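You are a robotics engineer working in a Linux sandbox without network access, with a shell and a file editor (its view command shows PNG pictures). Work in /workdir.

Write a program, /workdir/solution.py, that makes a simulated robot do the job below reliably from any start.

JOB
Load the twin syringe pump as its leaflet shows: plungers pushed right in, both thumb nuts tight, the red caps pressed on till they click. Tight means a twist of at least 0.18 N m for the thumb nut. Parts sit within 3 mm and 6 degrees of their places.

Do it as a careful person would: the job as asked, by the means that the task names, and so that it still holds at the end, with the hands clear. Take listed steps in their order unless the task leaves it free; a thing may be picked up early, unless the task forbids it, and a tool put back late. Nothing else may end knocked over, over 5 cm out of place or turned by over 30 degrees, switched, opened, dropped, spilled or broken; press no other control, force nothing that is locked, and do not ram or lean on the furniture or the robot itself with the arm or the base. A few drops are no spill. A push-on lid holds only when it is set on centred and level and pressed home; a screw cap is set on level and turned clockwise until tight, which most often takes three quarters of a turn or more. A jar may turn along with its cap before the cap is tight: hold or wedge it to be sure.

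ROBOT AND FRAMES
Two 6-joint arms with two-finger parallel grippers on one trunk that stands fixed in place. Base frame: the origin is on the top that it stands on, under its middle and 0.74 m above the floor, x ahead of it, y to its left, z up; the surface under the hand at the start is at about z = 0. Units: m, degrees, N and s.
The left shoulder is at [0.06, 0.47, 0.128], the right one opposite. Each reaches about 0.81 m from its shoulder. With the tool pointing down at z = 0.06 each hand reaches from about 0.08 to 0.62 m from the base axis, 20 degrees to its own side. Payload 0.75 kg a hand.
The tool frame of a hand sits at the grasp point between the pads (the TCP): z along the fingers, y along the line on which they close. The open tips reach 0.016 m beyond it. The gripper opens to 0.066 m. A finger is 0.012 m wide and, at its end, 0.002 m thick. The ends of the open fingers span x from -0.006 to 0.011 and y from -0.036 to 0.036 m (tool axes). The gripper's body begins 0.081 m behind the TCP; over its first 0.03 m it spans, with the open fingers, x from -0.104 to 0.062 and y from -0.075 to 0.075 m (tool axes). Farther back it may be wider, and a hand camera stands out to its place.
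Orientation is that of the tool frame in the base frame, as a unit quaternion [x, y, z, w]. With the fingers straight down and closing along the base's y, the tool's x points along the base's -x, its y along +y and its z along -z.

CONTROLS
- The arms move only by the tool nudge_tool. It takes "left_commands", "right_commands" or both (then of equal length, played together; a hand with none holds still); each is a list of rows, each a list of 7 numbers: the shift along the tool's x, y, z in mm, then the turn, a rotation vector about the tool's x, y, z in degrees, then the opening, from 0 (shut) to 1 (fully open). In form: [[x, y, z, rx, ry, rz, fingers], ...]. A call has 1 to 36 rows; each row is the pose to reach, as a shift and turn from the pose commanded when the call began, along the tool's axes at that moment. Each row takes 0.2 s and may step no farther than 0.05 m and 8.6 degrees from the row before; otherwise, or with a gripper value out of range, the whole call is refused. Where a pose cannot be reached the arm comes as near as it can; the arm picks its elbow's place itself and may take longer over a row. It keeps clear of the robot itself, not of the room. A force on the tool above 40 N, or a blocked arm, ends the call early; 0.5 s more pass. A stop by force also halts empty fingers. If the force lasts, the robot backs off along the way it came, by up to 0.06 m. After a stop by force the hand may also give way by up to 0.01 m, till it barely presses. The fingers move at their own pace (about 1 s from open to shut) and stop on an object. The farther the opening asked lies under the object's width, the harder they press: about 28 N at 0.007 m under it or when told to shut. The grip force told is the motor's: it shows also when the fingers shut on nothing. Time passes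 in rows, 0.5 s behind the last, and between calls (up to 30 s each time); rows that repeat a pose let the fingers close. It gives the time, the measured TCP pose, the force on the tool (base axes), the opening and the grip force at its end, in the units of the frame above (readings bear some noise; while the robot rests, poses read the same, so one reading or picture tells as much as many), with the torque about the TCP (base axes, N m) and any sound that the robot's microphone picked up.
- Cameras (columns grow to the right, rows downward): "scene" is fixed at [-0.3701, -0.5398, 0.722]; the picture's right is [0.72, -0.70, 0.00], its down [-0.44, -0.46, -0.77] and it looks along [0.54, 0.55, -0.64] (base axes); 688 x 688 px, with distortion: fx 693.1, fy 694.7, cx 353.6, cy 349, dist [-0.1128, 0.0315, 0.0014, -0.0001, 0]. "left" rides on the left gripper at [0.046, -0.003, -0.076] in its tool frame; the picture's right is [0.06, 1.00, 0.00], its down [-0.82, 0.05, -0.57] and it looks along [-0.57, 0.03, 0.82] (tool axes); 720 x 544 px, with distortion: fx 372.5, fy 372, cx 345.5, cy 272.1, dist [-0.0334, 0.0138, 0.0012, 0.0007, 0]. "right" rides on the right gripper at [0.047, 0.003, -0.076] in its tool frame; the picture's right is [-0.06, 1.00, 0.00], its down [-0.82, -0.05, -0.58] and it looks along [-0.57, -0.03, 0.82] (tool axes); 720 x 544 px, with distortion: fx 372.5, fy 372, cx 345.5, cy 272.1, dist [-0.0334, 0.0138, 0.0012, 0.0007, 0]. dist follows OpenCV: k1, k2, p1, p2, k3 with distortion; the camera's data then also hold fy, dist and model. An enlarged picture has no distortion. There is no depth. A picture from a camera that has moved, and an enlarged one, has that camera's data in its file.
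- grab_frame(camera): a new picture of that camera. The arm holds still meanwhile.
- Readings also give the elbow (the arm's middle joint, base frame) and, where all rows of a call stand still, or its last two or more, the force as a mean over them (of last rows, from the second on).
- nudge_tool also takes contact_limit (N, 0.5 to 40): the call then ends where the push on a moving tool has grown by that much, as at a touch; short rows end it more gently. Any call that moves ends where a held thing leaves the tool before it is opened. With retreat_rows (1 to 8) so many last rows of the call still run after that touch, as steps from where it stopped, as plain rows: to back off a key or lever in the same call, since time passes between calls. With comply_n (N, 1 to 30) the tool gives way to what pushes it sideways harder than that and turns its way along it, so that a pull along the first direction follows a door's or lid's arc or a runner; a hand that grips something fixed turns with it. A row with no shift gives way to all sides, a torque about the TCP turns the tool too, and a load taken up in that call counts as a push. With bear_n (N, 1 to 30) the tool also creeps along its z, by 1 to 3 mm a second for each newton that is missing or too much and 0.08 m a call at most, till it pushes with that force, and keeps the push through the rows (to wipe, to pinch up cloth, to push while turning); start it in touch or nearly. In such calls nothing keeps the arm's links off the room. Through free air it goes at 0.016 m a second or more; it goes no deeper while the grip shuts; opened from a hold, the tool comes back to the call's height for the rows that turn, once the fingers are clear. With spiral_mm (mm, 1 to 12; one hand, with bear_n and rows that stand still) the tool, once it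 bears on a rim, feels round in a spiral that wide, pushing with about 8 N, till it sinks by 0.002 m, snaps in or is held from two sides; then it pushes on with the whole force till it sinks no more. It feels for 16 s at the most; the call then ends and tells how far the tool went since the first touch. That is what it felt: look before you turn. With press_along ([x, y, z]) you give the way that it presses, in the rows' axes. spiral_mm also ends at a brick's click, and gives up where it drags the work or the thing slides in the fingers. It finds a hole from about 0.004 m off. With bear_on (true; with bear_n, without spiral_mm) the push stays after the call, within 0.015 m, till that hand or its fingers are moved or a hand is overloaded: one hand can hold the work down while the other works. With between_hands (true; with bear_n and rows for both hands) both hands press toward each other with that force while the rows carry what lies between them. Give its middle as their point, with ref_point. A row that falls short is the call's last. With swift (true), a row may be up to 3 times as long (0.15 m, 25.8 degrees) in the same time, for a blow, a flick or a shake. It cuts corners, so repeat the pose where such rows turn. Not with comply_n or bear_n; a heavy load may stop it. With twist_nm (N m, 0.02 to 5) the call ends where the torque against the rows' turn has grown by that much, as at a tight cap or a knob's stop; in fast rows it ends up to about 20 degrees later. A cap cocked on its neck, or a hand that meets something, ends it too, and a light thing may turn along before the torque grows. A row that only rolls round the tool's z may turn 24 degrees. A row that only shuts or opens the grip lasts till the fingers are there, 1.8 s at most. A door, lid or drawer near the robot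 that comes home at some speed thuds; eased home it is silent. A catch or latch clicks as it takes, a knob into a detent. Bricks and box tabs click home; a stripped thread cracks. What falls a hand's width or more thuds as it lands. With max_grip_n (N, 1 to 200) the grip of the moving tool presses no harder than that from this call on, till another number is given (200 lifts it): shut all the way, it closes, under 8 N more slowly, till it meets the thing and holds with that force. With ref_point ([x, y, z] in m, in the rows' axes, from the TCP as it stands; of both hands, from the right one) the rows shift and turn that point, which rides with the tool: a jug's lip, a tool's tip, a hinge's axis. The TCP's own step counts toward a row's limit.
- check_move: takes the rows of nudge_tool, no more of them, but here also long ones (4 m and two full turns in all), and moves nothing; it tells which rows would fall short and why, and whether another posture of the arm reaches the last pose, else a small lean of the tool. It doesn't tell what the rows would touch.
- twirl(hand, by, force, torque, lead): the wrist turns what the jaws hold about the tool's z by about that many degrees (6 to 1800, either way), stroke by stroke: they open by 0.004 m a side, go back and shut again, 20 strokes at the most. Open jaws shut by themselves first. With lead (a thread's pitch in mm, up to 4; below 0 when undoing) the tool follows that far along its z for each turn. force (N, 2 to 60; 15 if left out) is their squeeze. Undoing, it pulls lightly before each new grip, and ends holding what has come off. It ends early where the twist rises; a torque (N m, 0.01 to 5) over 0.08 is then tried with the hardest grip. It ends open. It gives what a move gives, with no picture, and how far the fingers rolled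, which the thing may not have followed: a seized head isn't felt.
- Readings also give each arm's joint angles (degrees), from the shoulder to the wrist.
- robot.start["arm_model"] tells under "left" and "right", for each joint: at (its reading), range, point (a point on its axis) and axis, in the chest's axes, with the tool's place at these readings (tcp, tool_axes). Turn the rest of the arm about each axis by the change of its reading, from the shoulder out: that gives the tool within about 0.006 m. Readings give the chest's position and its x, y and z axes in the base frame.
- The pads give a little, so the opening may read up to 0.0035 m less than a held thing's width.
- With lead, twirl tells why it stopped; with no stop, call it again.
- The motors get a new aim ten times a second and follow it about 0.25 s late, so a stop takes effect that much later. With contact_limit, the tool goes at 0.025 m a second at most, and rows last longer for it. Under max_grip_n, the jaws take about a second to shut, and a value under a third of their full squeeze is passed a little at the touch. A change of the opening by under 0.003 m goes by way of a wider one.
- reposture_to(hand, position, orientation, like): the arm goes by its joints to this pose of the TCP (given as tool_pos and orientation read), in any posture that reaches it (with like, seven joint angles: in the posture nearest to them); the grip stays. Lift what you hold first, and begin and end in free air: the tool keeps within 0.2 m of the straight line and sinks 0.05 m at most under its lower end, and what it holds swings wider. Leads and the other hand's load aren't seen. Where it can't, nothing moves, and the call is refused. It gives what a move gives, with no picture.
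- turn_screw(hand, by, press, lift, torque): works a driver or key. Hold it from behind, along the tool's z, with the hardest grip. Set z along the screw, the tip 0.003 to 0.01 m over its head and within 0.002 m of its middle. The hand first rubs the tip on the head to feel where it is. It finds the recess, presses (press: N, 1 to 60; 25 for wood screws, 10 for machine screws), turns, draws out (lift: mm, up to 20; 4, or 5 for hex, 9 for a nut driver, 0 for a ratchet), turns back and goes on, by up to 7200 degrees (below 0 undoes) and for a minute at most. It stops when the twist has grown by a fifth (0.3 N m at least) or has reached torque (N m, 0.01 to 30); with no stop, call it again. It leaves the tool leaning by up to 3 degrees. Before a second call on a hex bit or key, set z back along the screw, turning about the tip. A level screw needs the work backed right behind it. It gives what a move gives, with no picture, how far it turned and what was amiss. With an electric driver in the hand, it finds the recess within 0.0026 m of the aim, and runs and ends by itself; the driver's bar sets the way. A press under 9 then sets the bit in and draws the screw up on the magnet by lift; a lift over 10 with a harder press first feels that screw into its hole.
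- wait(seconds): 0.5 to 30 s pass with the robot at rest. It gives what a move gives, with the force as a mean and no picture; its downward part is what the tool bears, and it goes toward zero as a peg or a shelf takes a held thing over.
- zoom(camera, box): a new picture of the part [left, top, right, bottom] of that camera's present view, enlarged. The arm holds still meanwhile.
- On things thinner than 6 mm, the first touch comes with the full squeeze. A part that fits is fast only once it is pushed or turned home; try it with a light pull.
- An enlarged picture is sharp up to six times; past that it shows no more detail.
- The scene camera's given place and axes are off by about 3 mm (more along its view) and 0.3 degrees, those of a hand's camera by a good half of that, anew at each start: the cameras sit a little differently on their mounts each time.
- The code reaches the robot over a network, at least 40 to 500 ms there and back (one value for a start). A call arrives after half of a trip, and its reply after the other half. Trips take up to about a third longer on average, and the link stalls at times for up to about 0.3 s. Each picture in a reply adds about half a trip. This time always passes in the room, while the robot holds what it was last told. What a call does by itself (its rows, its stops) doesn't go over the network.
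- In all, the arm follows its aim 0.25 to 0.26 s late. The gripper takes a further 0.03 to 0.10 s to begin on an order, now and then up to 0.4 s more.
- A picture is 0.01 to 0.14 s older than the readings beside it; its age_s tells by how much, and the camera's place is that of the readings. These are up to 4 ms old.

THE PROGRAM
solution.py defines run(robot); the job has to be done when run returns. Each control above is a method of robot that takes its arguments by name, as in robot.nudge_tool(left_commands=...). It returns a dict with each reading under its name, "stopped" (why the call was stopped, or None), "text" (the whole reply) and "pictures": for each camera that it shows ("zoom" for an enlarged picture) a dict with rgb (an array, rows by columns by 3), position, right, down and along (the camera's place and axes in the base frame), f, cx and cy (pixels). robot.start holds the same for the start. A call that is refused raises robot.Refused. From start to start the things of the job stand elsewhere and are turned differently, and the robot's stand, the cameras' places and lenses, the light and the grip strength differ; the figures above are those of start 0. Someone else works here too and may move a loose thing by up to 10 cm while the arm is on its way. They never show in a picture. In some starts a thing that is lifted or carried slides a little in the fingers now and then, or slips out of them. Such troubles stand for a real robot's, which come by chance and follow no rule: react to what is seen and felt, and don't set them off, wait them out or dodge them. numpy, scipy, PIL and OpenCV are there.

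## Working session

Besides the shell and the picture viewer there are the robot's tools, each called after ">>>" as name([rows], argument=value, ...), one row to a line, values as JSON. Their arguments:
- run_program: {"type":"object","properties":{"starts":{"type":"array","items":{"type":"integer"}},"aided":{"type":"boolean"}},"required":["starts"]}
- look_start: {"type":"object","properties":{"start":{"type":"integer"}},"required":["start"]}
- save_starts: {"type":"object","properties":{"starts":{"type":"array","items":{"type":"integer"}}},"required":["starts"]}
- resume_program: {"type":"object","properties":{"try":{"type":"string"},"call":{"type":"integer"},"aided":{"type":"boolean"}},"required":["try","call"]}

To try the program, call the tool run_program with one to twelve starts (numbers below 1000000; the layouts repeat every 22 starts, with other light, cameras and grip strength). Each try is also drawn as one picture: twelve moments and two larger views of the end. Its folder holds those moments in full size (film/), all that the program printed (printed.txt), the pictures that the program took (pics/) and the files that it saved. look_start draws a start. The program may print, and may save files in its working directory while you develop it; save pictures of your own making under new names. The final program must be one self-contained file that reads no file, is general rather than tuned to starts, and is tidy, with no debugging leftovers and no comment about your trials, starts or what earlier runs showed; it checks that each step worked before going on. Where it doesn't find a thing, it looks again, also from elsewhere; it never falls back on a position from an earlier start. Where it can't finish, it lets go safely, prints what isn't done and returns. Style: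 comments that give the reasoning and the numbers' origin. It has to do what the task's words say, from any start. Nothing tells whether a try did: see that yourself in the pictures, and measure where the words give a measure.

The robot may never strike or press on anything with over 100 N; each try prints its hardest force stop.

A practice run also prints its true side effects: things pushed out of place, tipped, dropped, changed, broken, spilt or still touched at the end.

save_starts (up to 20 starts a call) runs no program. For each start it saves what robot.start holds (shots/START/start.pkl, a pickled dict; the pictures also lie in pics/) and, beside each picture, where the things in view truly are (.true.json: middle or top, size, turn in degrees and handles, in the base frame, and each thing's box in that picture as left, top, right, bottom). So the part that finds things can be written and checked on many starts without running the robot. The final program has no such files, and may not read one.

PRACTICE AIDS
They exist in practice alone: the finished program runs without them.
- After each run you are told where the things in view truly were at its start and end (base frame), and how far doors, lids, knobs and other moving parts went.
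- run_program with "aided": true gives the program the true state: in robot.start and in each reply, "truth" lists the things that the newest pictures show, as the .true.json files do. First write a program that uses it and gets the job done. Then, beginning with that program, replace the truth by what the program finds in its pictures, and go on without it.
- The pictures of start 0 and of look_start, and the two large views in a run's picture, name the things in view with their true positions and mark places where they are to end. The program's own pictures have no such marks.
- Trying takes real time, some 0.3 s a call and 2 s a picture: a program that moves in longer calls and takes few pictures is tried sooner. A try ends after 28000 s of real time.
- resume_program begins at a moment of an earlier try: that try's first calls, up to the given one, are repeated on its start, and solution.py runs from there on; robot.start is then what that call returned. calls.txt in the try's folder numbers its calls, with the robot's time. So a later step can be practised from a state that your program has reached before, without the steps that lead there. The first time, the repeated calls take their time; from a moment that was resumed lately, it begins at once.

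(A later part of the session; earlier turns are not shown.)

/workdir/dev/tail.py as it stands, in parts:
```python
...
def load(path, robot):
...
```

>>> run_program(starts=[141,143,144,145,146,147,148,149,150,151,152,153])

```text
start 141: the program ran to its end; ended at 1134 s after 861 calls; force stops 1, the hardest at 40 N; side effects: none; picture: runs/052_start141/film.png
truly, at the start (base frame, m): syringe pump middle [0.18, 0.12, 0.056], turned -90.0 degrees; syringe barrel middle [0.08, -0.114, 0.029], turned -94.0 degrees; plunger middle [0.185, -0.117, 0.029], turned -86.0 degrees; syringe barrel middle [0.13, -0.114, 0.029], turned -93.0 degrees; plunger middle [0.235, -0.117, 0.029], turned -65.0 degrees; clamp bar middle [-0.017, -0.298, 0.005], turned 170.0 degrees; pusher yoke middle [0.297, -0.217, 0.022], turned -8.0 degrees; tip cap middle [0.08, -0.225, 0.029], turned 0.0 degrees; thumb nut middle [0.185, -0.225, 0.017], turned 90.0 degrees; tip cap middle [0.125, -0.225, 0.029], turned 0.0 degrees; thumb nut middle [0.313, -0.307, 0.007], turned -123.0 degrees; yellow collection tube middle [0.267, -0.552, 0.043], turned -90.0 degrees; blue collection tube middle [0.311, -0.552, 0.043], turned -90.0 degrees; red collection tube middle [0.355, -0.552, 0.043], turned -90.0 degrees; extraction cartridge middle [0.269, -0.599, 0.043], turned -90.0 degrees; extraction cartridge middle [0.313, -0.599, 0.043], turned -90.0 degrees
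truly, at the end (base frame, m): syringe pump middle [0.18, 0.12, 0.056], turned -90.0 degrees; syringe barrel middle [0.214, 0.164, 0.082], turned -92.0 degrees; plunger middle [0.146, 0.133, 0.081], turned -92.0 degrees; syringe barrel middle [0.146, 0.164, 0.082], turned -97.0 degrees; plunger middle [0.214, 0.133, 0.081], turned -91.0 degrees; clamp bar middle [0.181, 0.132, 0.096], turned -90.0 degrees; pusher yoke middle [0.18, 0.061, 0.083], turned -90.0 degrees; tip cap middle [0.214, 0.216, 0.082], turned 0.0 degrees; thumb nut middle [0.18, 0.132, 0.107], turned 38.0 degrees; tip cap middle [0.146, 0.217, 0.082], turned 0.0 degrees; thumb nut middle [0.18, 0.054, 0.108], turned -97.0 degrees; blue collection tube middle [0.311, -0.552, 0.043], turned -90.0 degrees; red collection tube middle [0.355, -0.552, 0.043], turned -90.0 degrees; extraction cartridge middle [0.313, -0.599, 0.043], turned -90.0 degrees; extraction cartridge middle [0.355, -0.598, 0.043], turned -90.0 degrees; yellow collection tube middle [0.267, -0.552, 0.043], turned -90.0 degrees

start 143: the program ran to its end; ended at 1384 s after 894 calls; force stops 0; side effects: none; picture: runs/052_start143/film.png
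truly, at the start (base frame, m): syringe pump middle [0.18, 0.12, 0.056], turned -90.0 degrees; syringe barrel middle [0.076, -0.111, 0.029], turned -94.0 degrees; plunger middle [0.181, -0.113, 0.029], turned -88.0 degrees; syringe barrel middle [0.126, -0.11, 0.029], turned -92.0 degrees; plunger middle [0.231, -0.113, 0.029], turned -71.0 degrees; clamp bar middle [0.084, -0.299, 0.015], turned 57.0 degrees; pusher yoke middle [0.218, -0.402, 0.023], turned 116.0 degrees; tip cap middle [0.076, -0.222, 0.029], turned 0.0 degrees; thumb nut middle [0.181, -0.222, 0.017], turned 90.0 degrees; tip cap middle [0.121, -0.222, 0.029], turned 0.0 degrees; thumb nut middle [0.303, -0.211, 0.007], turned -135.0 degrees; green collection tube middle [0.399, -0.552, 0.043], turned -90.0 degrees; red collection tube middle [0.355, -0.552, 0.043], turned -90.0 degrees; vacuum gauge middle [0.449, -0.552, 0.03], turned -90.0 degrees; extraction cartridge middle [0.399, -0.6, 0.043], turned -90.0 degrees; blue collection tube middle [0.311, -0.552, 0.043], turned -90.0 degrees
truly, at the end (base frame, m): syringe pump middle [0.18, 0.119, 0.056], turned -90.0 degrees; syringe barrel middle [0.214, 0.164, 0.082], turned -87.0 degrees; plunger middle [0.146, 0.132, 0.081], turned -90.0 degrees; syringe barrel middle [0.146, 0.164, 0.082], turned -91.0 degrees; plunger middle [0.214, 0.133, 0.081], turned -90.0 degrees; clamp bar middle [0.18, 0.131, 0.096], turned 90.0 degrees; pusher yoke middle [0.18, 0.061, 0.083], turned -90.0 degrees; tip cap middle [0.214, 0.217, 0.082], turned 0.0 degrees; thumb nut middle [0.18, 0.131, 0.107], turned 48.0 degrees; tip cap middle [0.146, 0.216, 0.082], turned -1.0 degrees; thumb nut middle [0.18, 0.053, 0.108], turned -142.0 degrees;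 blue collection tube middle [0.311, -0.552, 0.043], turned -90.0 degrees; red collection tube middle [0.355, -0.552, 0.043], turned -90.0 degrees; yellow collection tube middle [0.267, -0.552, 0.043], turned -90.0 degrees; extraction cartridge middle [0.313, -0.599, 0.043], turned -90.0 degrees; extraction cartridge middle [0.355, -0.598, 0.043], turned -90.0 degrees
trying again: the picture does not show the yoke as expected

start 144: the program ran to its end; ended at 1350 s after 864 calls; force stops 0; side effects: none; picture: runs/052_start144/film.png
truly, at the start (base frame, m): syringe pump middle [0.13, 0.07, 0.056], turned -90.0 degrees; syringe barrel middle [0.007, -0.152, 0.029], turned -89.0 degrees; plunger middle [0.112, -0.15, 0.029], turned -63.0 degrees; syringe barrel middle [0.057, -0.15, 0.029], turned -88.0 degrees; plunger middle [0.162, -0.148, 0.029], turned -51.0 degrees; clamp bar middle [0.075, -0.327, 0.015], turned 48.0 degrees; pusher yoke middle [0.206, -0.372, 0.028], turned -46.0 degrees; tip cap middle [0.012, -0.263, 0.029], turned 3.0 degrees; thumb nut middle [0.114, -0.241, 0.017], turned 179.0 degrees; tip cap middle [0.057, -0.261, 0.029], turned 3.0 degrees; thumb nut middle [0.261, -0.239, 0.007], turned 29.0 degrees; vacuum gauge middle [0.399, -0.602, 0.03], turned -90.0 degrees; green collection tube middle [0.349, -0.602, 0.043], turned -90.0 degrees; extraction cartridge middle [0.349, -0.65, 0.043], turned -90.0 degrees; vent plug middle [0.399, -0.651, 0.026], turned -90.0 degrees; extraction cartridge middle [0.305, -0.648, 0.043], turned -90.0 degrees
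truly, at the end (base frame, m): syringe pump middle [0.13, 0.07, 0.056], turned -90.0 degrees; syringe barrel middle [0.164, 0.115, 0.082], turned -93.0 degrees; plunger middle [0.096, 0.084, 0.081], turned -91.0 degrees; syringe barrel middle [0.096, 0.115, 0.082], turned -92.0 degrees; plunger middle [0.164, 0.084, 0.081], turned -91.0 degrees; clamp bar middle [0.13, 0.082, 0.096], turned 90.0 degrees; pusher yoke middle [0.13, 0.013, 0.083], turned -90.0 degrees; tip cap middle [0.164, 0.168, 0.082], turned 0.0 degrees; thumb nut middle [0.13, 0.082, 0.107], turned 70.0 degrees; tip cap middle [0.096, 0.168, 0.082], turned 0.0 degrees; thumb nut middle [0.13, 0.004, 0.108], turned -30.0 degrees; red collection tube middle [0.305, -0.602, 0.043], turned -90.0 degrees; green collection tube middle [0.349, -0.602, 0.043], turned -90.0 degrees; blue collection tube middle [0.261, -0.602, 0.043], turned -90.0 degrees; vacuum gauge middle [0.399, -0.602, 0.03], turned -90.0 degrees; extraction cartridge middle [0.305, -0.648, 0.043], turned -90.0 degrees
trying again: the picture does not show the thumb nut as expected

start 145: the program ran to its end; ended at 1814 s after 971 calls; force stops 0; side effects: none; picture: runs/052_start145/film.png
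truly, at the start (base frame, m): syringe pump middle [0.18, 0.12, 0.056], turned -90.0 degrees; syringe barrel middle [0.08, -0.114, 0.029], turned -95.0 degrees; plunger middle [0.185, -0.117, 0.029], turned -105.0 degrees; syringe barrel middle [0.13, -0.114, 0.029], turned -94.0 degrees; plunger middle [0.235, -0.117, 0.029], turned -83.0 degrees; clamp bar middle [0.075, -0.283, 0.015], turned 119.0 degrees; pusher yoke middle [0.309, -0.329, 0.022], turned 172.0 degrees; tip cap middle [0.08, -0.225, 0.029], turned 0.0 degrees; thumb nut middle [0.163, -0.217, 0.017], turned 35.0 degrees; tip cap middle [0.125, -0.225, 0.029], turned 0.0 degrees; thumb nut middle [0.286, -0.191, 0.007], turned 48.0 degrees; blue collection tube middle [0.311, -0.552, 0.043], turned -90.0 degrees; red collection tube middle [0.355, -0.552, 0.043], turned -90.0 degrees; yellow collection tube middle [0.267, -0.552, 0.043], turned -90.0 degrees; green collection tube middle [0.399, -0.552, 0.043], turned -90.0 degrees; extraction cartridge middle [0.355, -0.598, 0.043], turned -90.0 degrees
truly, at the end (base frame, m): syringe pump middle [0.18, 0.12, 0.056], turned -90.0 degrees; syringe barrel middle [0.214, 0.164, 0.082], turned -97.0 degrees; plunger middle [0.146, 0.134, 0.081], turned -92.0 degrees; syringe barrel middle [0.146, 0.165, 0.082], turned -97.0 degrees; plunger middle [0.214, 0.133, 0.081], turned -92.0 degrees; clamp bar middle [0.18, 0.132, 0.096], turned -90.0 degrees; pusher yoke middle [0.18, 0.062, 0.083], turned -90.0 degrees; tip cap middle [0.214, 0.217, 0.082], turned 0.0 degrees; thumb nut middle [0.18, 0.054, 0.108], turned 12.0 degrees; tip cap middle [0.146, 0.218, 0.082], turned 0.0 degrees; thumb nut middle [0.18, 0.132, 0.107], turned -97.0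 degrees; blue collection tube middle [0.311, -0.552, 0.043], turned -90.0 degrees; red collection tube middle [0.355, -0.552, 0.043], turned -90.0 degrees; yellow collection tube middle [0.267, -0.552, 0.043], turned -90.0 degrees; extraction cartridge middle [0.313, -0.599, 0.043], turned -90.0 degrees; extraction cartridge middle [0.355, -0.598, 0.043], turned -90.0 degrees
trying again: the picture does not show the clamp bar as expected
trying again: the picture does not show the yoke as expected

start 146: the program ran to its end; ended at 1440 s after 929 calls; force stops 0; side effects: none; picture: runs/052_start146/film.png
truly, at the start (base frame, m): syringe pump middle [0.18, 0.12, 0.056], turned -90.0 degrees; syringe barrel middle [0.09, -0.133, 0.029], turned -95.0 degrees; plunger middle [0.195, -0.138, 0.029], turned -85.0 degrees; syringe barrel middle [0.14, -0.134, 0.029], turned -94.0 degrees; plunger middle [0.245, -0.139, 0.029], turned -67.0 degrees; clamp bar middle [-0.01, -0.258, 0.005], turned -55.0 degrees; pusher yoke middle [0.223, -0.419, 0.024], turned -41.0 degrees; tip cap middle [0.088, -0.244, 0.029], turned -1.0 degrees; thumb nut middle [0.173, -0.282, 0.017], turned -109.0 degrees; tip cap middle [0.133, -0.245, 0.029], turned -1.0 degrees; thumb nut middle [0.289, -0.283, 0.012], turned -91.0 degrees; green collection tube middle [0.399, -0.552, 0.043], turned -90.0 degrees; red collection tube middle [0.355, -0.552, 0.043], turned -90.0 degrees; vacuum gauge middle [0.449, -0.552, 0.03], turned -90.0 degrees; extraction cartridge middle [0.399, -0.6, 0.043], turned -90.0 degrees; blue collection tube middle [0.311, -0.552, 0.043], turned -90.0 degrees
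truly, at the end (base frame, m): syringe pump middle [0.18, 0.12, 0.056], turned -90.0 degrees; syringe barrel middle [0.214, 0.164, 0.082], turned -108.0 degrees; plunger middle [0.146, 0.133, 0.081], turned -91.0 degrees; syringe barrel middle [0.146, 0.164, 0.082], turned -92.0 degrees; plunger middle [0.214, 0.133, 0.081], turned -95.0 degrees; clamp bar middle [0.181, 0.131, 0.096], turned 90.0 degrees; pusher yoke middle [0.18, 0.061, 0.083], turned -90.0 degrees; tip cap middle [0.214, 0.217, 0.082], turned 0.0 degrees; thumb nut middle [0.18, 0.132, 0.107], turned -150.0 degrees; tip cap middle [0.146, 0.217, 0.082], turned -1.0 degrees; thumb nut middle [0.18, 0.054, 0.108], turned 96.0 degrees; blue collection tube middle [0.311, -0.552, 0.043], turned -90.0 degrees; red collection tube middle [0.355, -0.552, 0.043], turned -90.0 degrees; yellow collection tube middle [0.267, -0.552, 0.043], turned -90.0 degrees; extraction cartridge middle [0.313, -0.599, 0.043], turned -90.0 degrees; extraction cartridge middle [0.355, -0.598, 0.043], turned -90.0 degrees
trying again: the picture does not show the thumb nut as expected

start 147: the program ran to its end; ended at 1307 s after 840 calls; force stops 0; side effects: none; picture: runs/052_start147/film.png
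truly, at the start (base frame, m): syringe pump middle [0.18, 0.22, 0.056], turned -90.0 degrees; syringe barrel middle [0.091, -0.006, 0.029], turned -93.0 degrees; plunger middle [0.196, -0.008, 0.029], turned -76.0 degrees; syringe barrel middle [0.141, -0.005, 0.029], turned -92.0 degrees; plunger middle [0.246, -0.008, 0.029], turned -57.0 degrees; clamp bar middle [-0.004, -0.152, 0.005], turned -30.0 degrees; pusher yoke middle [0.336, -0.159, 0.023], turned -108.0 degrees; tip cap middle [0.091, -0.117, 0.029], turned 0.0 degrees; thumb nut middle [0.17, -0.21, 0.017], turned 7.0 degrees; tip cap middle [0.136, -0.117, 0.029], turned 0.0 degrees; thumb nut middle [0.246, -0.117, 0.017], turned 90.0 degrees; syringe pump leaflet middle [0.457, 0.244, 0.133], turned -92.0 degrees; parts board middle [0.171, -0.097, 0.013], turned -90.0 degrees; blue collection tube middle [0.311, -0.452, 0.043], turned -90.0 degrees; red collection tube middle [0.355, -0.452, 0.043], turned -90.0 degrees; yellow collection tube middle [0.267, -0.452, 0.043], turned -90.0 degrees
truly, at the end (base frame, m): syringe pump middle [0.178, 0.226, 0.056], turned -90.0 degrees; syringe barrel middle [0.213, 0.27, 0.082], turned -95.0 degrees; plunger middle [0.144, 0.24, 0.081], turned -179.0 degrees; syringe barrel middle [0.145, 0.272, 0.082], turned -93.0 degrees; plunger middle [0.212, 0.238, 0.081], turned -92.0 degrees; clamp bar middle [0.179, 0.238, 0.096], turned 89.0 degrees; pusher yoke middle [0.178, 0.168, 0.083], turned -91.0 degrees; tip cap middle [0.213, 0.322, 0.082], turned -1.0 degrees; thumb nut middle [0.178, 0.16, 0.108], turned -6.0 degrees; tip cap middle [0.145, 0.324, 0.082], turned -1.0 degrees; thumb nut middle [0.178, 0.238, 0.107], turned 40.0 degrees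; extraction cartridge middle [0.313, -0.499, 0.043], turned -90.0 degrees; extraction cartridge middle [0.355, -0.498, 0.043], turned -90.0 degrees; extraction cartridge middle [0.269, -0.499, 0.043], turned -90.0 degrees; extraction cartridge middle [0.399, -0.5, 0.043], turned -90.0 degrees; blue collection tube middle [0.311, -0.452, 0.043], turned -90.0 degrees
trying again: there is no free way for the left arm

start 148: the program ran to its end; ended at 1170 s after 830 calls; force stops 0; side effects: none; picture: runs/052_start148/film.png
truly, at the start (base frame, m): syringe pump middle [0.18, 0.12, 0.056], turned -90.0 degrees; syringe barrel middle [0.087, -0.103, 0.029], turned -96.0 degrees; plunger middle [0.192, -0.107, 0.029], turned -121.0 degrees; syringe barrel middle [0.137, -0.104, 0.029], turned -94.0 degrees; plunger middle [0.242, -0.107, 0.029], turned -100.0 degrees; clamp bar middle [0.25, -0.453, 0.005], turned 19.0 degrees; pusher yoke middle [0.006, -0.239, 0.023], turned 65.0 degrees; tip cap middle [0.086, -0.215, 0.029], turned 0.0 degrees; thumb nut middle [0.165, -0.27, 0.017], turned -93.0 degrees; tip cap middle [0.131, -0.215, 0.029], turned 0.0 degrees; thumb nut middle [0.315, -0.285, 0.007], turned 149.0 degrees; parts board middle [0.167, -0.195, 0.013], turned -90.0 degrees; yellow collection tube middle [0.267, -0.552, 0.043], turned -90.0 degrees; blue collection tube middle [0.311, -0.552, 0.043], turned -90.0 degrees; red collection tube middle [0.355, -0.552, 0.043], turned -90.0 degrees; green collection tube middle [0.399, -0.552, 0.043], turned -90.0 degrees
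truly, at the end (base frame, m): syringe pump middle [0.18, 0.119, 0.056], turned -90.0 degrees; syringe barrel middle [0.214, 0.163, 0.082], turned -132.0 degrees; plunger middle [0.146, 0.132, 0.081], turned -91.0 degrees; syringe barrel middle [0.146, 0.163, 0.082], turned -93.0 degrees; plunger middle [0.214, 0.132, 0.081], turned -103.0 degrees; clamp bar middle [0.181, 0.131, 0.096], turned 91.0 degrees; pusher yoke middle [0.179, 0.06, 0.083], turned -90.0 degrees; tip cap middle [0.214, 0.215, 0.082], turned 0.0 degrees; thumb nut middle [0.18, 0.131, 0.107], turned 72.0 degrees; tip cap middle [0.146, 0.216, 0.082], turned -180.0 degrees; thumb nut middle [0.18, 0.053, 0.108], turned -160.0 degrees; blue collection tube middle [0.311, -0.552, 0.043], turned -90.0 degrees; red collection tube middle [0.355, -0.552, 0.043], turned -90.0 degrees; yellow collection tube middle [0.267, -0.552, 0.043], turned -90.0 degrees; extraction cartridge middle [0.313, -0.599, 0.043], turned -90.0 degrees; extraction cartridge middle [0.355, -0.598, 0.043], turned -90.0 degrees

start 149: the program ran to its end; ended at 1172 s after 867 calls; force stops 0; side effects: none; picture: runs/052_start149/film.png
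truly, at the start (base frame, m): syringe pump middle [0.18, 0.12, 0.056], turned -90.0 degrees; syringe barrel middle [0.08, -0.114, 0.029], turned -94.0 degrees; plunger middle [0.185, -0.116, 0.029], turned -93.0 degrees; syringe barrel middle [0.13, -0.113, 0.029], turned -93.0 degrees; plunger middle [0.235, -0.116, 0.029], turned -76.0 degrees; clamp bar middle [0.052, -0.327, 0.015], turned -93.0 degrees; pusher yoke middle [0.208, -0.381, 0.025], turned 15.0 degrees; tip cap middle [0.08, -0.225, 0.029], turned 0.0 degrees; thumb nut middle [0.181, -0.234, 0.017], turned 20.0 degrees; tip cap middle [0.125, -0.225, 0.029], turned 0.0 degrees; thumb nut middle [0.297, -0.284, 0.007], turned 176.0 degrees; yellow collection tube middle [0.267, -0.552, 0.043], turned -90.0 degrees; blue collection tube middle [0.311, -0.552, 0.043], turned -90.0 degrees; red collection tube middle [0.355, -0.552, 0.043], turned -90.0 degrees; extraction cartridge middle [0.269, -0.599, 0.043], turned -90.0 degrees; extraction cartridge middle [0.313, -0.599, 0.043], turned -90.0 degrees
truly, at the end (base frame, m): syringe pump middle [0.18, 0.12, 0.056], turned -90.0 degrees; syringe barrel middle [0.214, 0.164, 0.082], turned -97.0 degrees; plunger middle [0.146, 0.133, 0.081], turned -93.0 degrees; syringe barrel middle [0.146, 0.164, 0.082], turned -101.0 degrees; plunger middle [0.214, 0.133, 0.081], turned -92.0 degrees; clamp bar middle [0.18, 0.132, 0.096], turned -91.0 degrees; pusher yoke middle [0.18, 0.062, 0.083], turned -90.0 degrees; tip cap middle [0.214, 0.217, 0.082], turned -1.0 degrees; thumb nut middle [0.18, 0.132, 0.107], turned -34.0 degrees; tip cap middle [0.146, 0.217, 0.082], turned 0.0 degrees; thumb nut middle [0.18, 0.054, 0.108], turned -123.0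 degrees; blue collection tube middle [0.311, -0.552, 0.043], turned -90.0 degrees; red collection tube middle [0.355, -0.552, 0.043], turned -90.0 degrees; yellow collection tube middle [0.267, -0.552, 0.043], turned -90.0 degrees; extraction cartridge middle [0.313, -0.599, 0.043], turned -90.0 degrees; extraction cartridge middle [0.355, -0.598, 0.043], turned -90.0 degrees
trying again: the picture does not show the thumb nut as expected

start 150: the program ran to its end; ended at 1278 s after 887 calls; force stops 0; side effects: none; picture: runs/052_start150/film.png
truly, at the start (base frame, m): syringe pump middle [0.18, 0.12, 0.056], turned -90.0 degrees; syringe barrel middle [0.083, -0.114, 0.029], turned -90.0 degrees; plunger middle [0.188, -0.11, 0.029], turned -78.0 degrees; syringe barrel middle [0.132, -0.111, 0.029], turned -89.0 degrees; plunger middle [0.237, -0.107, 0.029], turned -64.0 degrees; clamp bar middle [0.282, -0.427, 0.005], turned -65.0 degrees; pusher yoke middle [0.235, -0.286, 0.027], turned 43.0 degrees; tip cap middle [0.09, -0.226, 0.029], turned 4.0 degrees; thumb nut middle [0.174, -0.206, 0.017], turned 153.0 degrees; tip cap middle [0.135, -0.222, 0.029], turned 4.0 degrees; thumb nut middle [0.327, -0.232, 0.007], turned 46.0 degrees; syringe pump leaflet middle [0.468, 0.108, 0.133], turned -97.0 degrees; parts board middle [0.169, -0.2, 0.013], turned -86.0 degrees; blue collection tube middle [0.311, -0.552, 0.043], turned -90.0 degrees; red collection tube middle [0.355, -0.552, 0.043], turned -90.0 degrees; yellow collection tube middle [0.267, -0.552, 0.043], turned -90.0 degrees
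truly, at the end (base frame, m): syringe pump middle [0.18, 0.119, 0.056], turned -90.0 degrees; syringe barrel middle [0.214, 0.163, 0.082], turned -101.0 degrees; plunger middle [0.146, 0.132, 0.081], turned -91.0 degrees; syringe barrel middle [0.146, 0.163, 0.082], turned -92.0 degrees; plunger middle [0.214, 0.132, 0.081], turned -93.0 degrees; clamp bar middle [0.18, 0.131, 0.096], turned 90.0 degrees; pusher yoke middle [0.179, 0.062, 0.083], turned -89.0 degrees; tip cap middle [0.214, 0.216, 0.082], turned 0.0 degrees; thumb nut middle [0.18, 0.131, 0.107], turned 33.0 degrees; tip cap middle [0.146, 0.216, 0.082], turned -180.0 degrees; thumb nut middle [0.18, 0.053, 0.108], turned 57.0 degrees; blue collection tube middle [0.311, -0.552, 0.043], turned -90.0 degrees; red collection tube middle [0.355, -0.552, 0.043], turned -90.0 degrees; yellow collection tube middle [0.267, -0.552, 0.043], turned -90.0 degrees; extraction cartridge middle [0.313, -0.599, 0.043], turned -90.0 degrees; extraction cartridge middle [0.355, -0.598, 0.043], turned -90.0 degrees

start 151: the program ran to its end; ended at 1217 s after 925 calls; force stops 0; side effects: none; picture: runs/052_start151/film.png
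truly, at the start (base frame, m): syringe pump middle [0.18, 0.12, 0.056], turned -90.0 degrees; syringe barrel middle [0.08, -0.114, 0.029], turned -95.0 degrees; plunger middle [0.185, -0.117, 0.029], turned -96.0 degrees; syringe barrel middle [0.13, -0.114, 0.029], turned -94.0 degrees; plunger middle [0.235, -0.117, 0.029], turned -80.0 degrees; clamp bar middle [0.352, -0.382, 0.005], turned -171.0 degrees; pusher yoke middle [0.006, -0.288, 0.017], turned 177.0 degrees; tip cap middle [0.08, -0.225, 0.029], turned 0.0 degrees; thumb nut middle [0.185, -0.225, 0.017], turned 90.0 degrees; tip cap middle [0.125, -0.225, 0.029], turned 0.0 degrees; thumb nut middle [0.297, -0.275, 0.007], turned 40.0 degrees; blue collection tube middle [0.311, -0.552, 0.043], turned -90.0 degrees; red collection tube middle [0.355, -0.552, 0.043], turned -90.0 degrees; yellow collection tube middle [0.267, -0.552, 0.043], turned -90.0 degrees; green collection tube middle [0.399, -0.552, 0.043], turned -90.0 degrees; extraction cartridge middle [0.313, -0.599, 0.043], turned -90.0 degrees
truly, at the end (base frame, m): syringe pump middle [0.18, 0.12, 0.056], turned -90.0 degrees; syringe barrel middle [0.214, 0.165, 0.082], turned -101.0 degrees; plunger middle [0.146, 0.134, 0.081], turned -92.0 degrees; syringe barrel middle [0.146, 0.165, 0.082], turned -97.0 degrees; plunger middle [0.214, 0.134, 0.081], turned -93.0 degrees; clamp bar middle [0.18, 0.133, 0.096], turned -90.0 degrees; pusher yoke middle [0.18, 0.063, 0.083], turned -90.0 degrees; tip cap middle [0.214, 0.218, 0.082], turned 0.0 degrees; thumb nut middle [0.18, 0.132, 0.107], turned -12.0 degrees; tip cap middle [0.146, 0.218, 0.082], turned -180.0 degrees; thumb nut middle [0.18, 0.054, 0.108], turned 60.0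 degrees; blue collection tube middle [0.311, -0.552, 0.043], turned -90.0 degrees; red collection tube middle [0.355, -0.552, 0.043], turned -90.0 degrees; extraction cartridge middle [0.313, -0.599, 0.043], turned -90.0 degrees; extraction cartridge middle [0.355, -0.598, 0.043], turned -90.0 degrees; yellow collection tube middle [0.267, -0.552, 0.043], turned -90.0 degrees
trying again: the right arm was stopped on its way: out of reach, approached as far as the arm can: row 6 (row 6: the arm is stretched; short by 0.004 m and 0.0 degrees)

start 152: the program ran to its end; ended at 1246 s after 915 calls; force stops 0; side effects: none; picture: runs/052_start152/film.png
truly, at the start (base frame, m): syringe pump middle [0.18, 0.22, 0.056], turned -90.0 degrees; syringe barrel middle [0.105, -0.01, 0.029], turned -95.0 degrees; plunger middle [0.21, -0.016, 0.029], turned -90.0 degrees; syringe barrel middle [0.155, -0.011, 0.029], turned -94.0 degrees; plunger middle [0.26, -0.017, 0.029], turned -70.0 degrees; clamp bar middle [0.322, -0.177, 0.011], turned -78.0 degrees; pusher yoke middle [0.207, -0.315, 0.022], turned -148.0 degrees; tip cap middle [0.102, -0.121, 0.029], turned -2.0 degrees; thumb nut middle [0.206, -0.124, 0.017], turned 88.0 degrees; tip cap middle [0.146, -0.123, 0.029], turned -2.0 degrees; thumb nut middle [0.306, -0.23, 0.007], turned -132.0 degrees; syringe pump leaflet middle [0.446, 0.182, 0.133], turned -83.0 degrees; blue collection tube middle [0.311, -0.452, 0.043], turned -90.0 degrees; red collection tube middle [0.355, -0.452, 0.043], turned -90.0 degrees; yellow collection tube middle [0.267, -0.452, 0.043], turned -90.0 degrees; green collection tube middle [0.399, -0.452, 0.043], turned -90.0 degrees
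truly, at the end (base frame, m): syringe pump middle [0.179, 0.223, 0.056], turned -91.0 degrees; syringe barrel middle [0.213, 0.266, 0.082], turned -95.0 degrees; plunger middle [0.145, 0.235, 0.081], turned -2.0 degrees; syringe barrel middle [0.145, 0.266, 0.082], turned -92.0 degrees; plunger middle [0.213, 0.234, 0.081], turned -92.0 degrees; clamp bar middle [0.179, 0.234, 0.096], turned 89.0 degrees; pusher yoke middle [0.177, 0.164, 0.083], turned -90.0 degrees; tip cap middle [0.214, 0.318, 0.082], turned -1.0 degrees; thumb nut middle [0.179, 0.235, 0.107], turned 38.0 degrees; tip cap middle [0.146, 0.319, 0.082], turned -1.0 degrees; thumb nut middle [0.178, 0.157, 0.108], turned -71.0 degrees; extraction cartridge middle [0.313, -0.499, 0.043], turned -90.0 degrees; extraction cartridge middle [0.355, -0.498, 0.043], turned -90.0 degrees; extraction cartridge middle [0.269, -0.499, 0.043], turned -90.0 degrees; blue collection tube middle [0.311, -0.452, 0.043], turned -90.0 degrees; extraction cartridge middle [0.399, -0.5, 0.043], turned -90.0 degrees
trying again: the picture does not show the yoke as expected
trying again: the cap is 5 mm off its place
trying again: the cap is 4 mm off its place

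start 153: the program ran to its end; ended at 1177 s after 896 calls; force stops 0; side effects: none; picture: runs/052_start153/film.png
truly, at the start (base frame, m): syringe pump middle [0.18, 0.12, 0.056], turned -90.0 degrees; syringe barrel middle [0.08, -0.114, 0.029], turned -93.0 degrees; plunger middle [0.185, -0.116, 0.029], turned -72.0 degrees; syringe barrel middle [0.13, -0.113, 0.029], turned -92.0 degrees; plunger middle [0.235, -0.116, 0.029], turned -61.0 degrees; clamp bar middle [-0.009, -0.276, 0.005], turned 71.0 degrees; pusher yoke middle [0.268, -0.289, 0.027], turned -95.0 degrees; tip cap middle [0.08, -0.225, 0.029], turned 0.0 degrees; thumb nut middle [0.162, -0.272, 0.017], turned -25.0 degrees; tip cap middle [0.125, -0.225, 0.029], turned 0.0 degrees; thumb nut middle [0.313, -0.228, 0.007], turned 44.0 degrees; green collection tube middle [0.399, -0.552, 0.043], turned -90.0 degrees; red collection tube middle [0.355, -0.552, 0.043], turned -90.0 degrees; vacuum gauge middle [0.449, -0.552, 0.03], turned -90.0 degrees; extraction cartridge middle [0.399, -0.6, 0.043], turned -90.0 degrees; blue collection tube middle [0.311, -0.552, 0.043], turned -90.0 degrees
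truly, at the end (base frame, m): syringe pump middle [0.18, 0.12, 0.056], turned -90.0 degrees; syringe barrel middle [0.214, 0.164, 0.082], turned -114.0 degrees; plunger middle [0.146, 0.133, 0.081], turned -91.0 degrees; syringe barrel middle [0.146, 0.164, 0.082], turned -93.0 degrees; plunger middle [0.214, 0.133, 0.081], turned -97.0 degrees; clamp bar middle [0.181, 0.132, 0.096], turned 90.0 degrees; pusher yoke middle [0.18, 0.062, 0.083], turned -91.0 degrees; tip cap middle [0.214, 0.216, 0.082], turned 0.0 degrees; thumb nut middle [0.18, 0.054, 0.108], turned -52.0 degrees; tip cap middle [0.146, 0.217, 0.082], turned 0.0 degrees; thumb nut middle [0.18, 0.132, 0.107], turned -28.0 degrees; blue collection tube middle [0.311, -0.552, 0.043], turned -90.0 degrees; red collection tube middle [0.355, -0.552, 0.043], turned -90.0 degrees; yellow collection tube middle [0.267, -0.552, 0.043], turned -90.0 degrees; extraction cartridge middle [0.313, -0.599, 0.043], turned -90.0 degrees; extraction cartridge middle [0.355, -0.598, 0.043], turned -90.0 degrees
```

```bash
cd /workdir; for d in runs/052_*; do echo "== $d $(tail -1 $d/calls.txt)"; cat $d/printed.txt | cut -c1-170; done
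```

```text
== runs/052_start141 861 1133.8 s nudge_tool
== runs/052_start143 894 1384.2 s nudge_tool
trying again: the picture does not show the yoke as expected
== runs/052_start144 864 1349.7 s nudge_tool
trying again: the picture does not show the thumb nut as expected
== runs/052_start145 971 1813.4 s nudge_tool
trying again: the picture does not show the clamp bar as expected
trying again: the picture does not show the yoke as expected
== runs/052_start146 929 1440.0 s nudge_tool
trying again: the picture does not show the thumb nut as expected
== runs/052_start147 840 1307.3 s nudge_tool
trying again: there is no free way for the left arm
== runs/052_start148 830 1170.4 s nudge_tool
== runs/052_start149 867 1172.2 s nudge_tool
trying again: the picture does not show the thumb nut as expected
== runs/052_start150 887 1277.9 s nudge_tool
== runs/052_start151 925 1216.7 s nudge_tool
trying again: the right arm was stopped on its way: out of reach, approached as far as the arm can: row 6 (row 6: the arm is stretched; short by 0.004 m and 0.0 degrees)
== runs/052_start152 915 1246.0 s nudge_tool
trying again: the picture does not show the yoke as expected
trying again: the cap is 5 mm off its place
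trying again: the cap is 4 mm off its place
== runs/052_start153 896 1177.1 s nudge_tool
```

```bash
cd /workdir; cmp solution.py /tmp/solution_052.py && cmp solution.py runs/052_start141/solution.py && echo "solution.py is the tested build"
python - <<'E'
import numpy as np
# true end middles (mm) from the run's report: pump x,y,turn; barrels, plungers, bar, nut1, yoke, nut2, caps
R={141:((180,120,-90),[(214,164),(146,164),(214,133),(146,133),(181,132),(180,132),(180,61),(180,54),(214,216),(146,217)]),
143:((180,119,-90),[(214,164),(146,164),(214,133),(146,132),(180,131),(180,131),(180,61),(180,53),(214,217),(146,216)]),
144:((130,70,-90),[(164,115),(96,115),(164,84),(96,84),(130,82),(130,82),(130,13),(130,4),(164,168),(96,168)]),
145:((180,120,-90),[(214,164),(146,165),(214,133),(146,134),(180,132),(180,132),(180,62),(180,54),(214,217),(146,218)]),
146:((180,120,-90),[(214,164),(146,164),(214,133),(146,133),(181,131),(180,132),(180,61),(180,54),(214,217),(146,217)]),
147:((178,226,-90),[(213,270),(145,272),(212,238),(144,240),(179,238),(178,238),(178,168),(178,160),(213,322),(145,324)]),
148:((180,119,-90),[(214,163),(146,163),(214,132),(146,132),(181,131),(180,131),(179,60),(180,53),(214,215),(146,216)]),
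149:((180,120,-90),[(214,164),(146,164),(214,133),(146,133),(180,132),(180,132),(180,62),(180,54),(214,217),(146,217)]),
150:((180,119,-90),[(214,163),(146,163),(214,132),(146,132),(180,131),(180,131),(179,62),(180,53),(214,216),(146,216)]),
151:((180,120,-90),[(214,165),(146,165),(214,134),(146,134),(180,133),(180,132),(180,63),(180,54),(214,218),(146,218)]),
152:((179,223,-91),[(213,266),(145,266),(213,234),(145,235),(179,234),(179,235),(177,164),(178,157),(214,318),(146,319)]),
153:((180,120,-90),[(214,164),(146,164),(214,133),(146,133),(181,132),(180,132),(180,62),(180,54),(214,216),(146,217)])}
ref=np.array([(34,44),(-34,44),(34,13),(-34,13),(0,12),(0,12),(0,-58),(0,-66),(34,97),(-34,97)])
for k,(p,q) in R.items():
    a=np.radians(p[2]+90); M=np.array([[np.cos(a),-np.sin(a)],[np.sin(a),np.cos(a)]])
    d=(np.array(q)-p[:2])@M-ref
    print(k,'worst %.1f mm'%np.linalg.norm(d,axis=1).max(),'cap-barrel',[q[8][1]-q[0][1],q[9][1]-q[1][1]],'barrel-plunger',[q[0][1]-q[2][1],q[1][1]-q[3][1]])
E
python - <<'E'
import glob,cv2,numpy as np
T=[]
for s in (141,147,152):
    im=cv2.imread(f'/workdir/runs/052_start{s}/film.png'); fs=sorted(glob.glob(f'/workdir/runs/052_start{s}/film/*'))
    print(s,[f.split('/')[-1] for f in fs][-3:])
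    z=sorted(glob.glob(f'/workdir/runs/052_start{s}/pics/*_zoom.png'),key=lambda f:int(f.split('/')[-1].split('_')[0]))
    a=cv2.resize(cv2.imread([f for f in fs if f.endswith(('png','jpg'))][-1]),(544,544)); b=cv2.imread(z[-1]); b=cv2.resize(b,(720,544))
    t=np.hstack([a,b]); cv2.putText(t,str(s),(8,30),0,1,(0,255,255),2); T.append(t)
cv2.imwrite('/tmp/b.png',np.vstack(T))
E
```

```text
solution.py is the tested build
141 worst 1.0 mm cap-barrel [52, 53] barrel-plunger [31, 31]
143 worst 1.0 mm cap-barrel [53, 52] barrel-plunger [31, 32]
144 worst 1.0 mm cap-barrel [53, 53] barrel-plunger [31, 31]
145 worst 1.0 mm cap-barrel [53, 53] barrel-plunger [31, 31]
146 worst 1.4 mm cap-barrel [53, 53] barrel-plunger [31, 31]
147 worst 2.2 mm cap-barrel [52, 52] barrel-plunger [32, 32]
148 worst 1.4 mm cap-barrel [52, 53] barrel-plunger [31, 31]
149 worst 0.0 mm cap-barrel [53, 53] barrel-plunger [31, 31]
150 worst 1.4 mm cap-barrel [53, 53] barrel-plunger [31, 31]
151 worst 1.0 mm cap-barrel [53, 53] barrel-plunger [31, 31]
152 worst 1.8 mm cap-barrel [52, 53] barrel-plunger [32, 31]
153 worst 1.0 mm cap-barrel [52, 53] barrel-plunger [31, 31]
141 ['09_796s.png', '10_982s.png', '11_1134s.png']
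147 ['09_924s.png', '10_1140s.png', '11_1307s.png']
152 ['09_890s.png', '10_1095s.png', '11_1246s.png']
```

View /tmp/b.png

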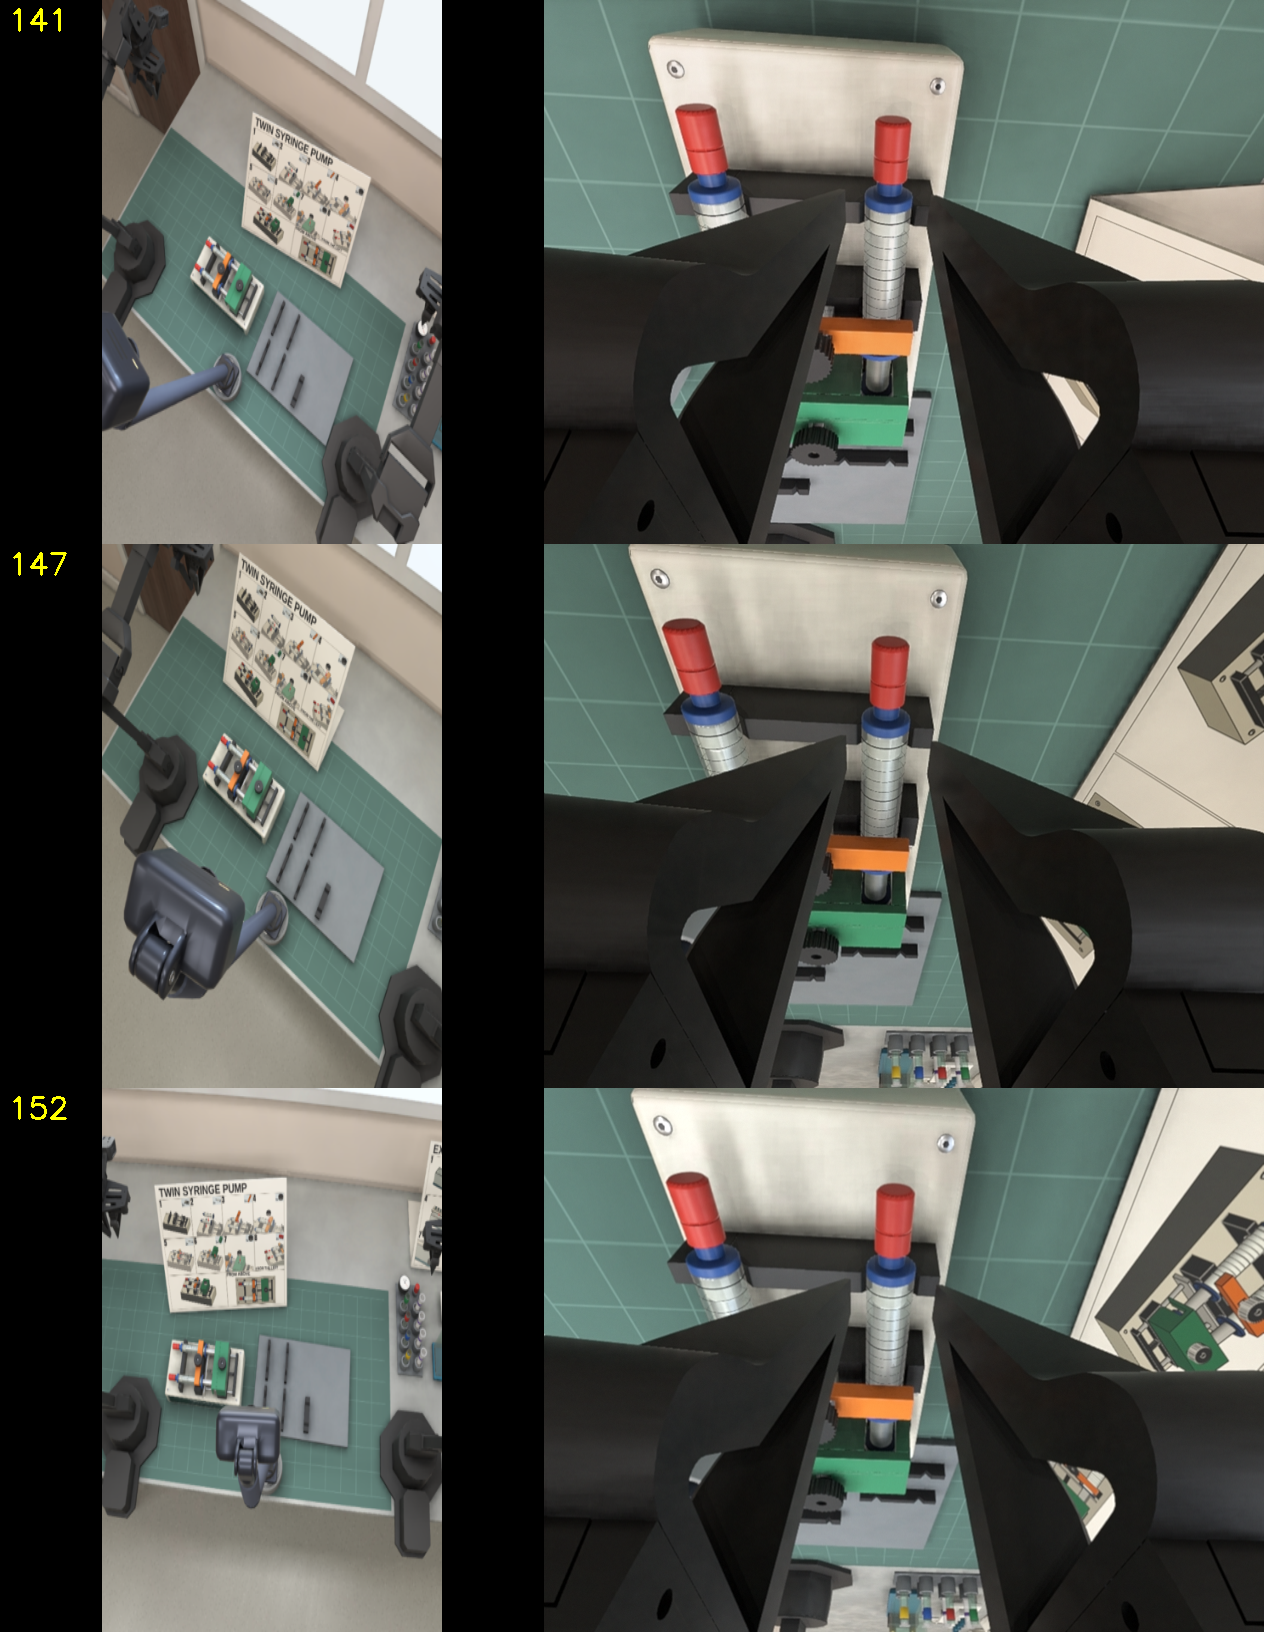

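```bash
cd /workdir; python - <<'E'
import glob,json,cv2,numpy as np
rows=[]
for d in sorted(glob.glob('runs/052_*')):
    n=len([l for l in open(d+'/printed.txt') if l.startswith('trying')])
    if not n: continue
    P=np.array(json.load(open(d+'/pics/000_scene.json'))['position'])
    z=sorted(glob.glob(d+'/pics/*_zoom.json'),key=lambda f:int(f.split('/')[-1].split('_')[0]))
    sc=[np.linalg.norm(np.array(json.load(open(f))['position'])-P)<.01 for f in z]
    ev=[i for i in range(12,len(z)) if sc[i] and not any(sc[i-3:i])]
    print(d,n,[z[i].split('/')[-1] for i in ev])
    for i in ev:
        t=[]
        for j in (i-4,i-3,i-2,i-1,i+1):
            im=cv2.resize(cv2.imread(z[j].replace('json','png')),(320,242)); cv2.putText(im,d[-3:]+' '+z[j].split('/')[-1][:-10],(4,20),0,.65,(0,255,255),2); t.append(im)
        rows.append(np.hstack(t))
print(len(rows))
h=(len(rows)+1)//2
cv2.imwrite('/tmp/c1.png',np.vstack(rows[:h])); cv2.imwrite('/tmp/c2.png',np.vstack(rows[h:]))
E
```

```text
runs/052_start143 1 ['564_zoom.json']
runs/052_start144 1 ['064_zoom.json', '606_zoom.json']
runs/052_start145 2 ['191_zoom.json', '603_zoom.json', '642_zoom.json']
runs/052_start146 1 ['630_zoom.json']
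runs/052_start147 1 ['160_zoom.json']
runs/052_start149 1 ['216_zoom.json']
runs/052_start151 1 ['583_zoom.json']
runs/052_start152 3 ['538_zoom.json', '857_zoom.json', '906_zoom.json']
13
```

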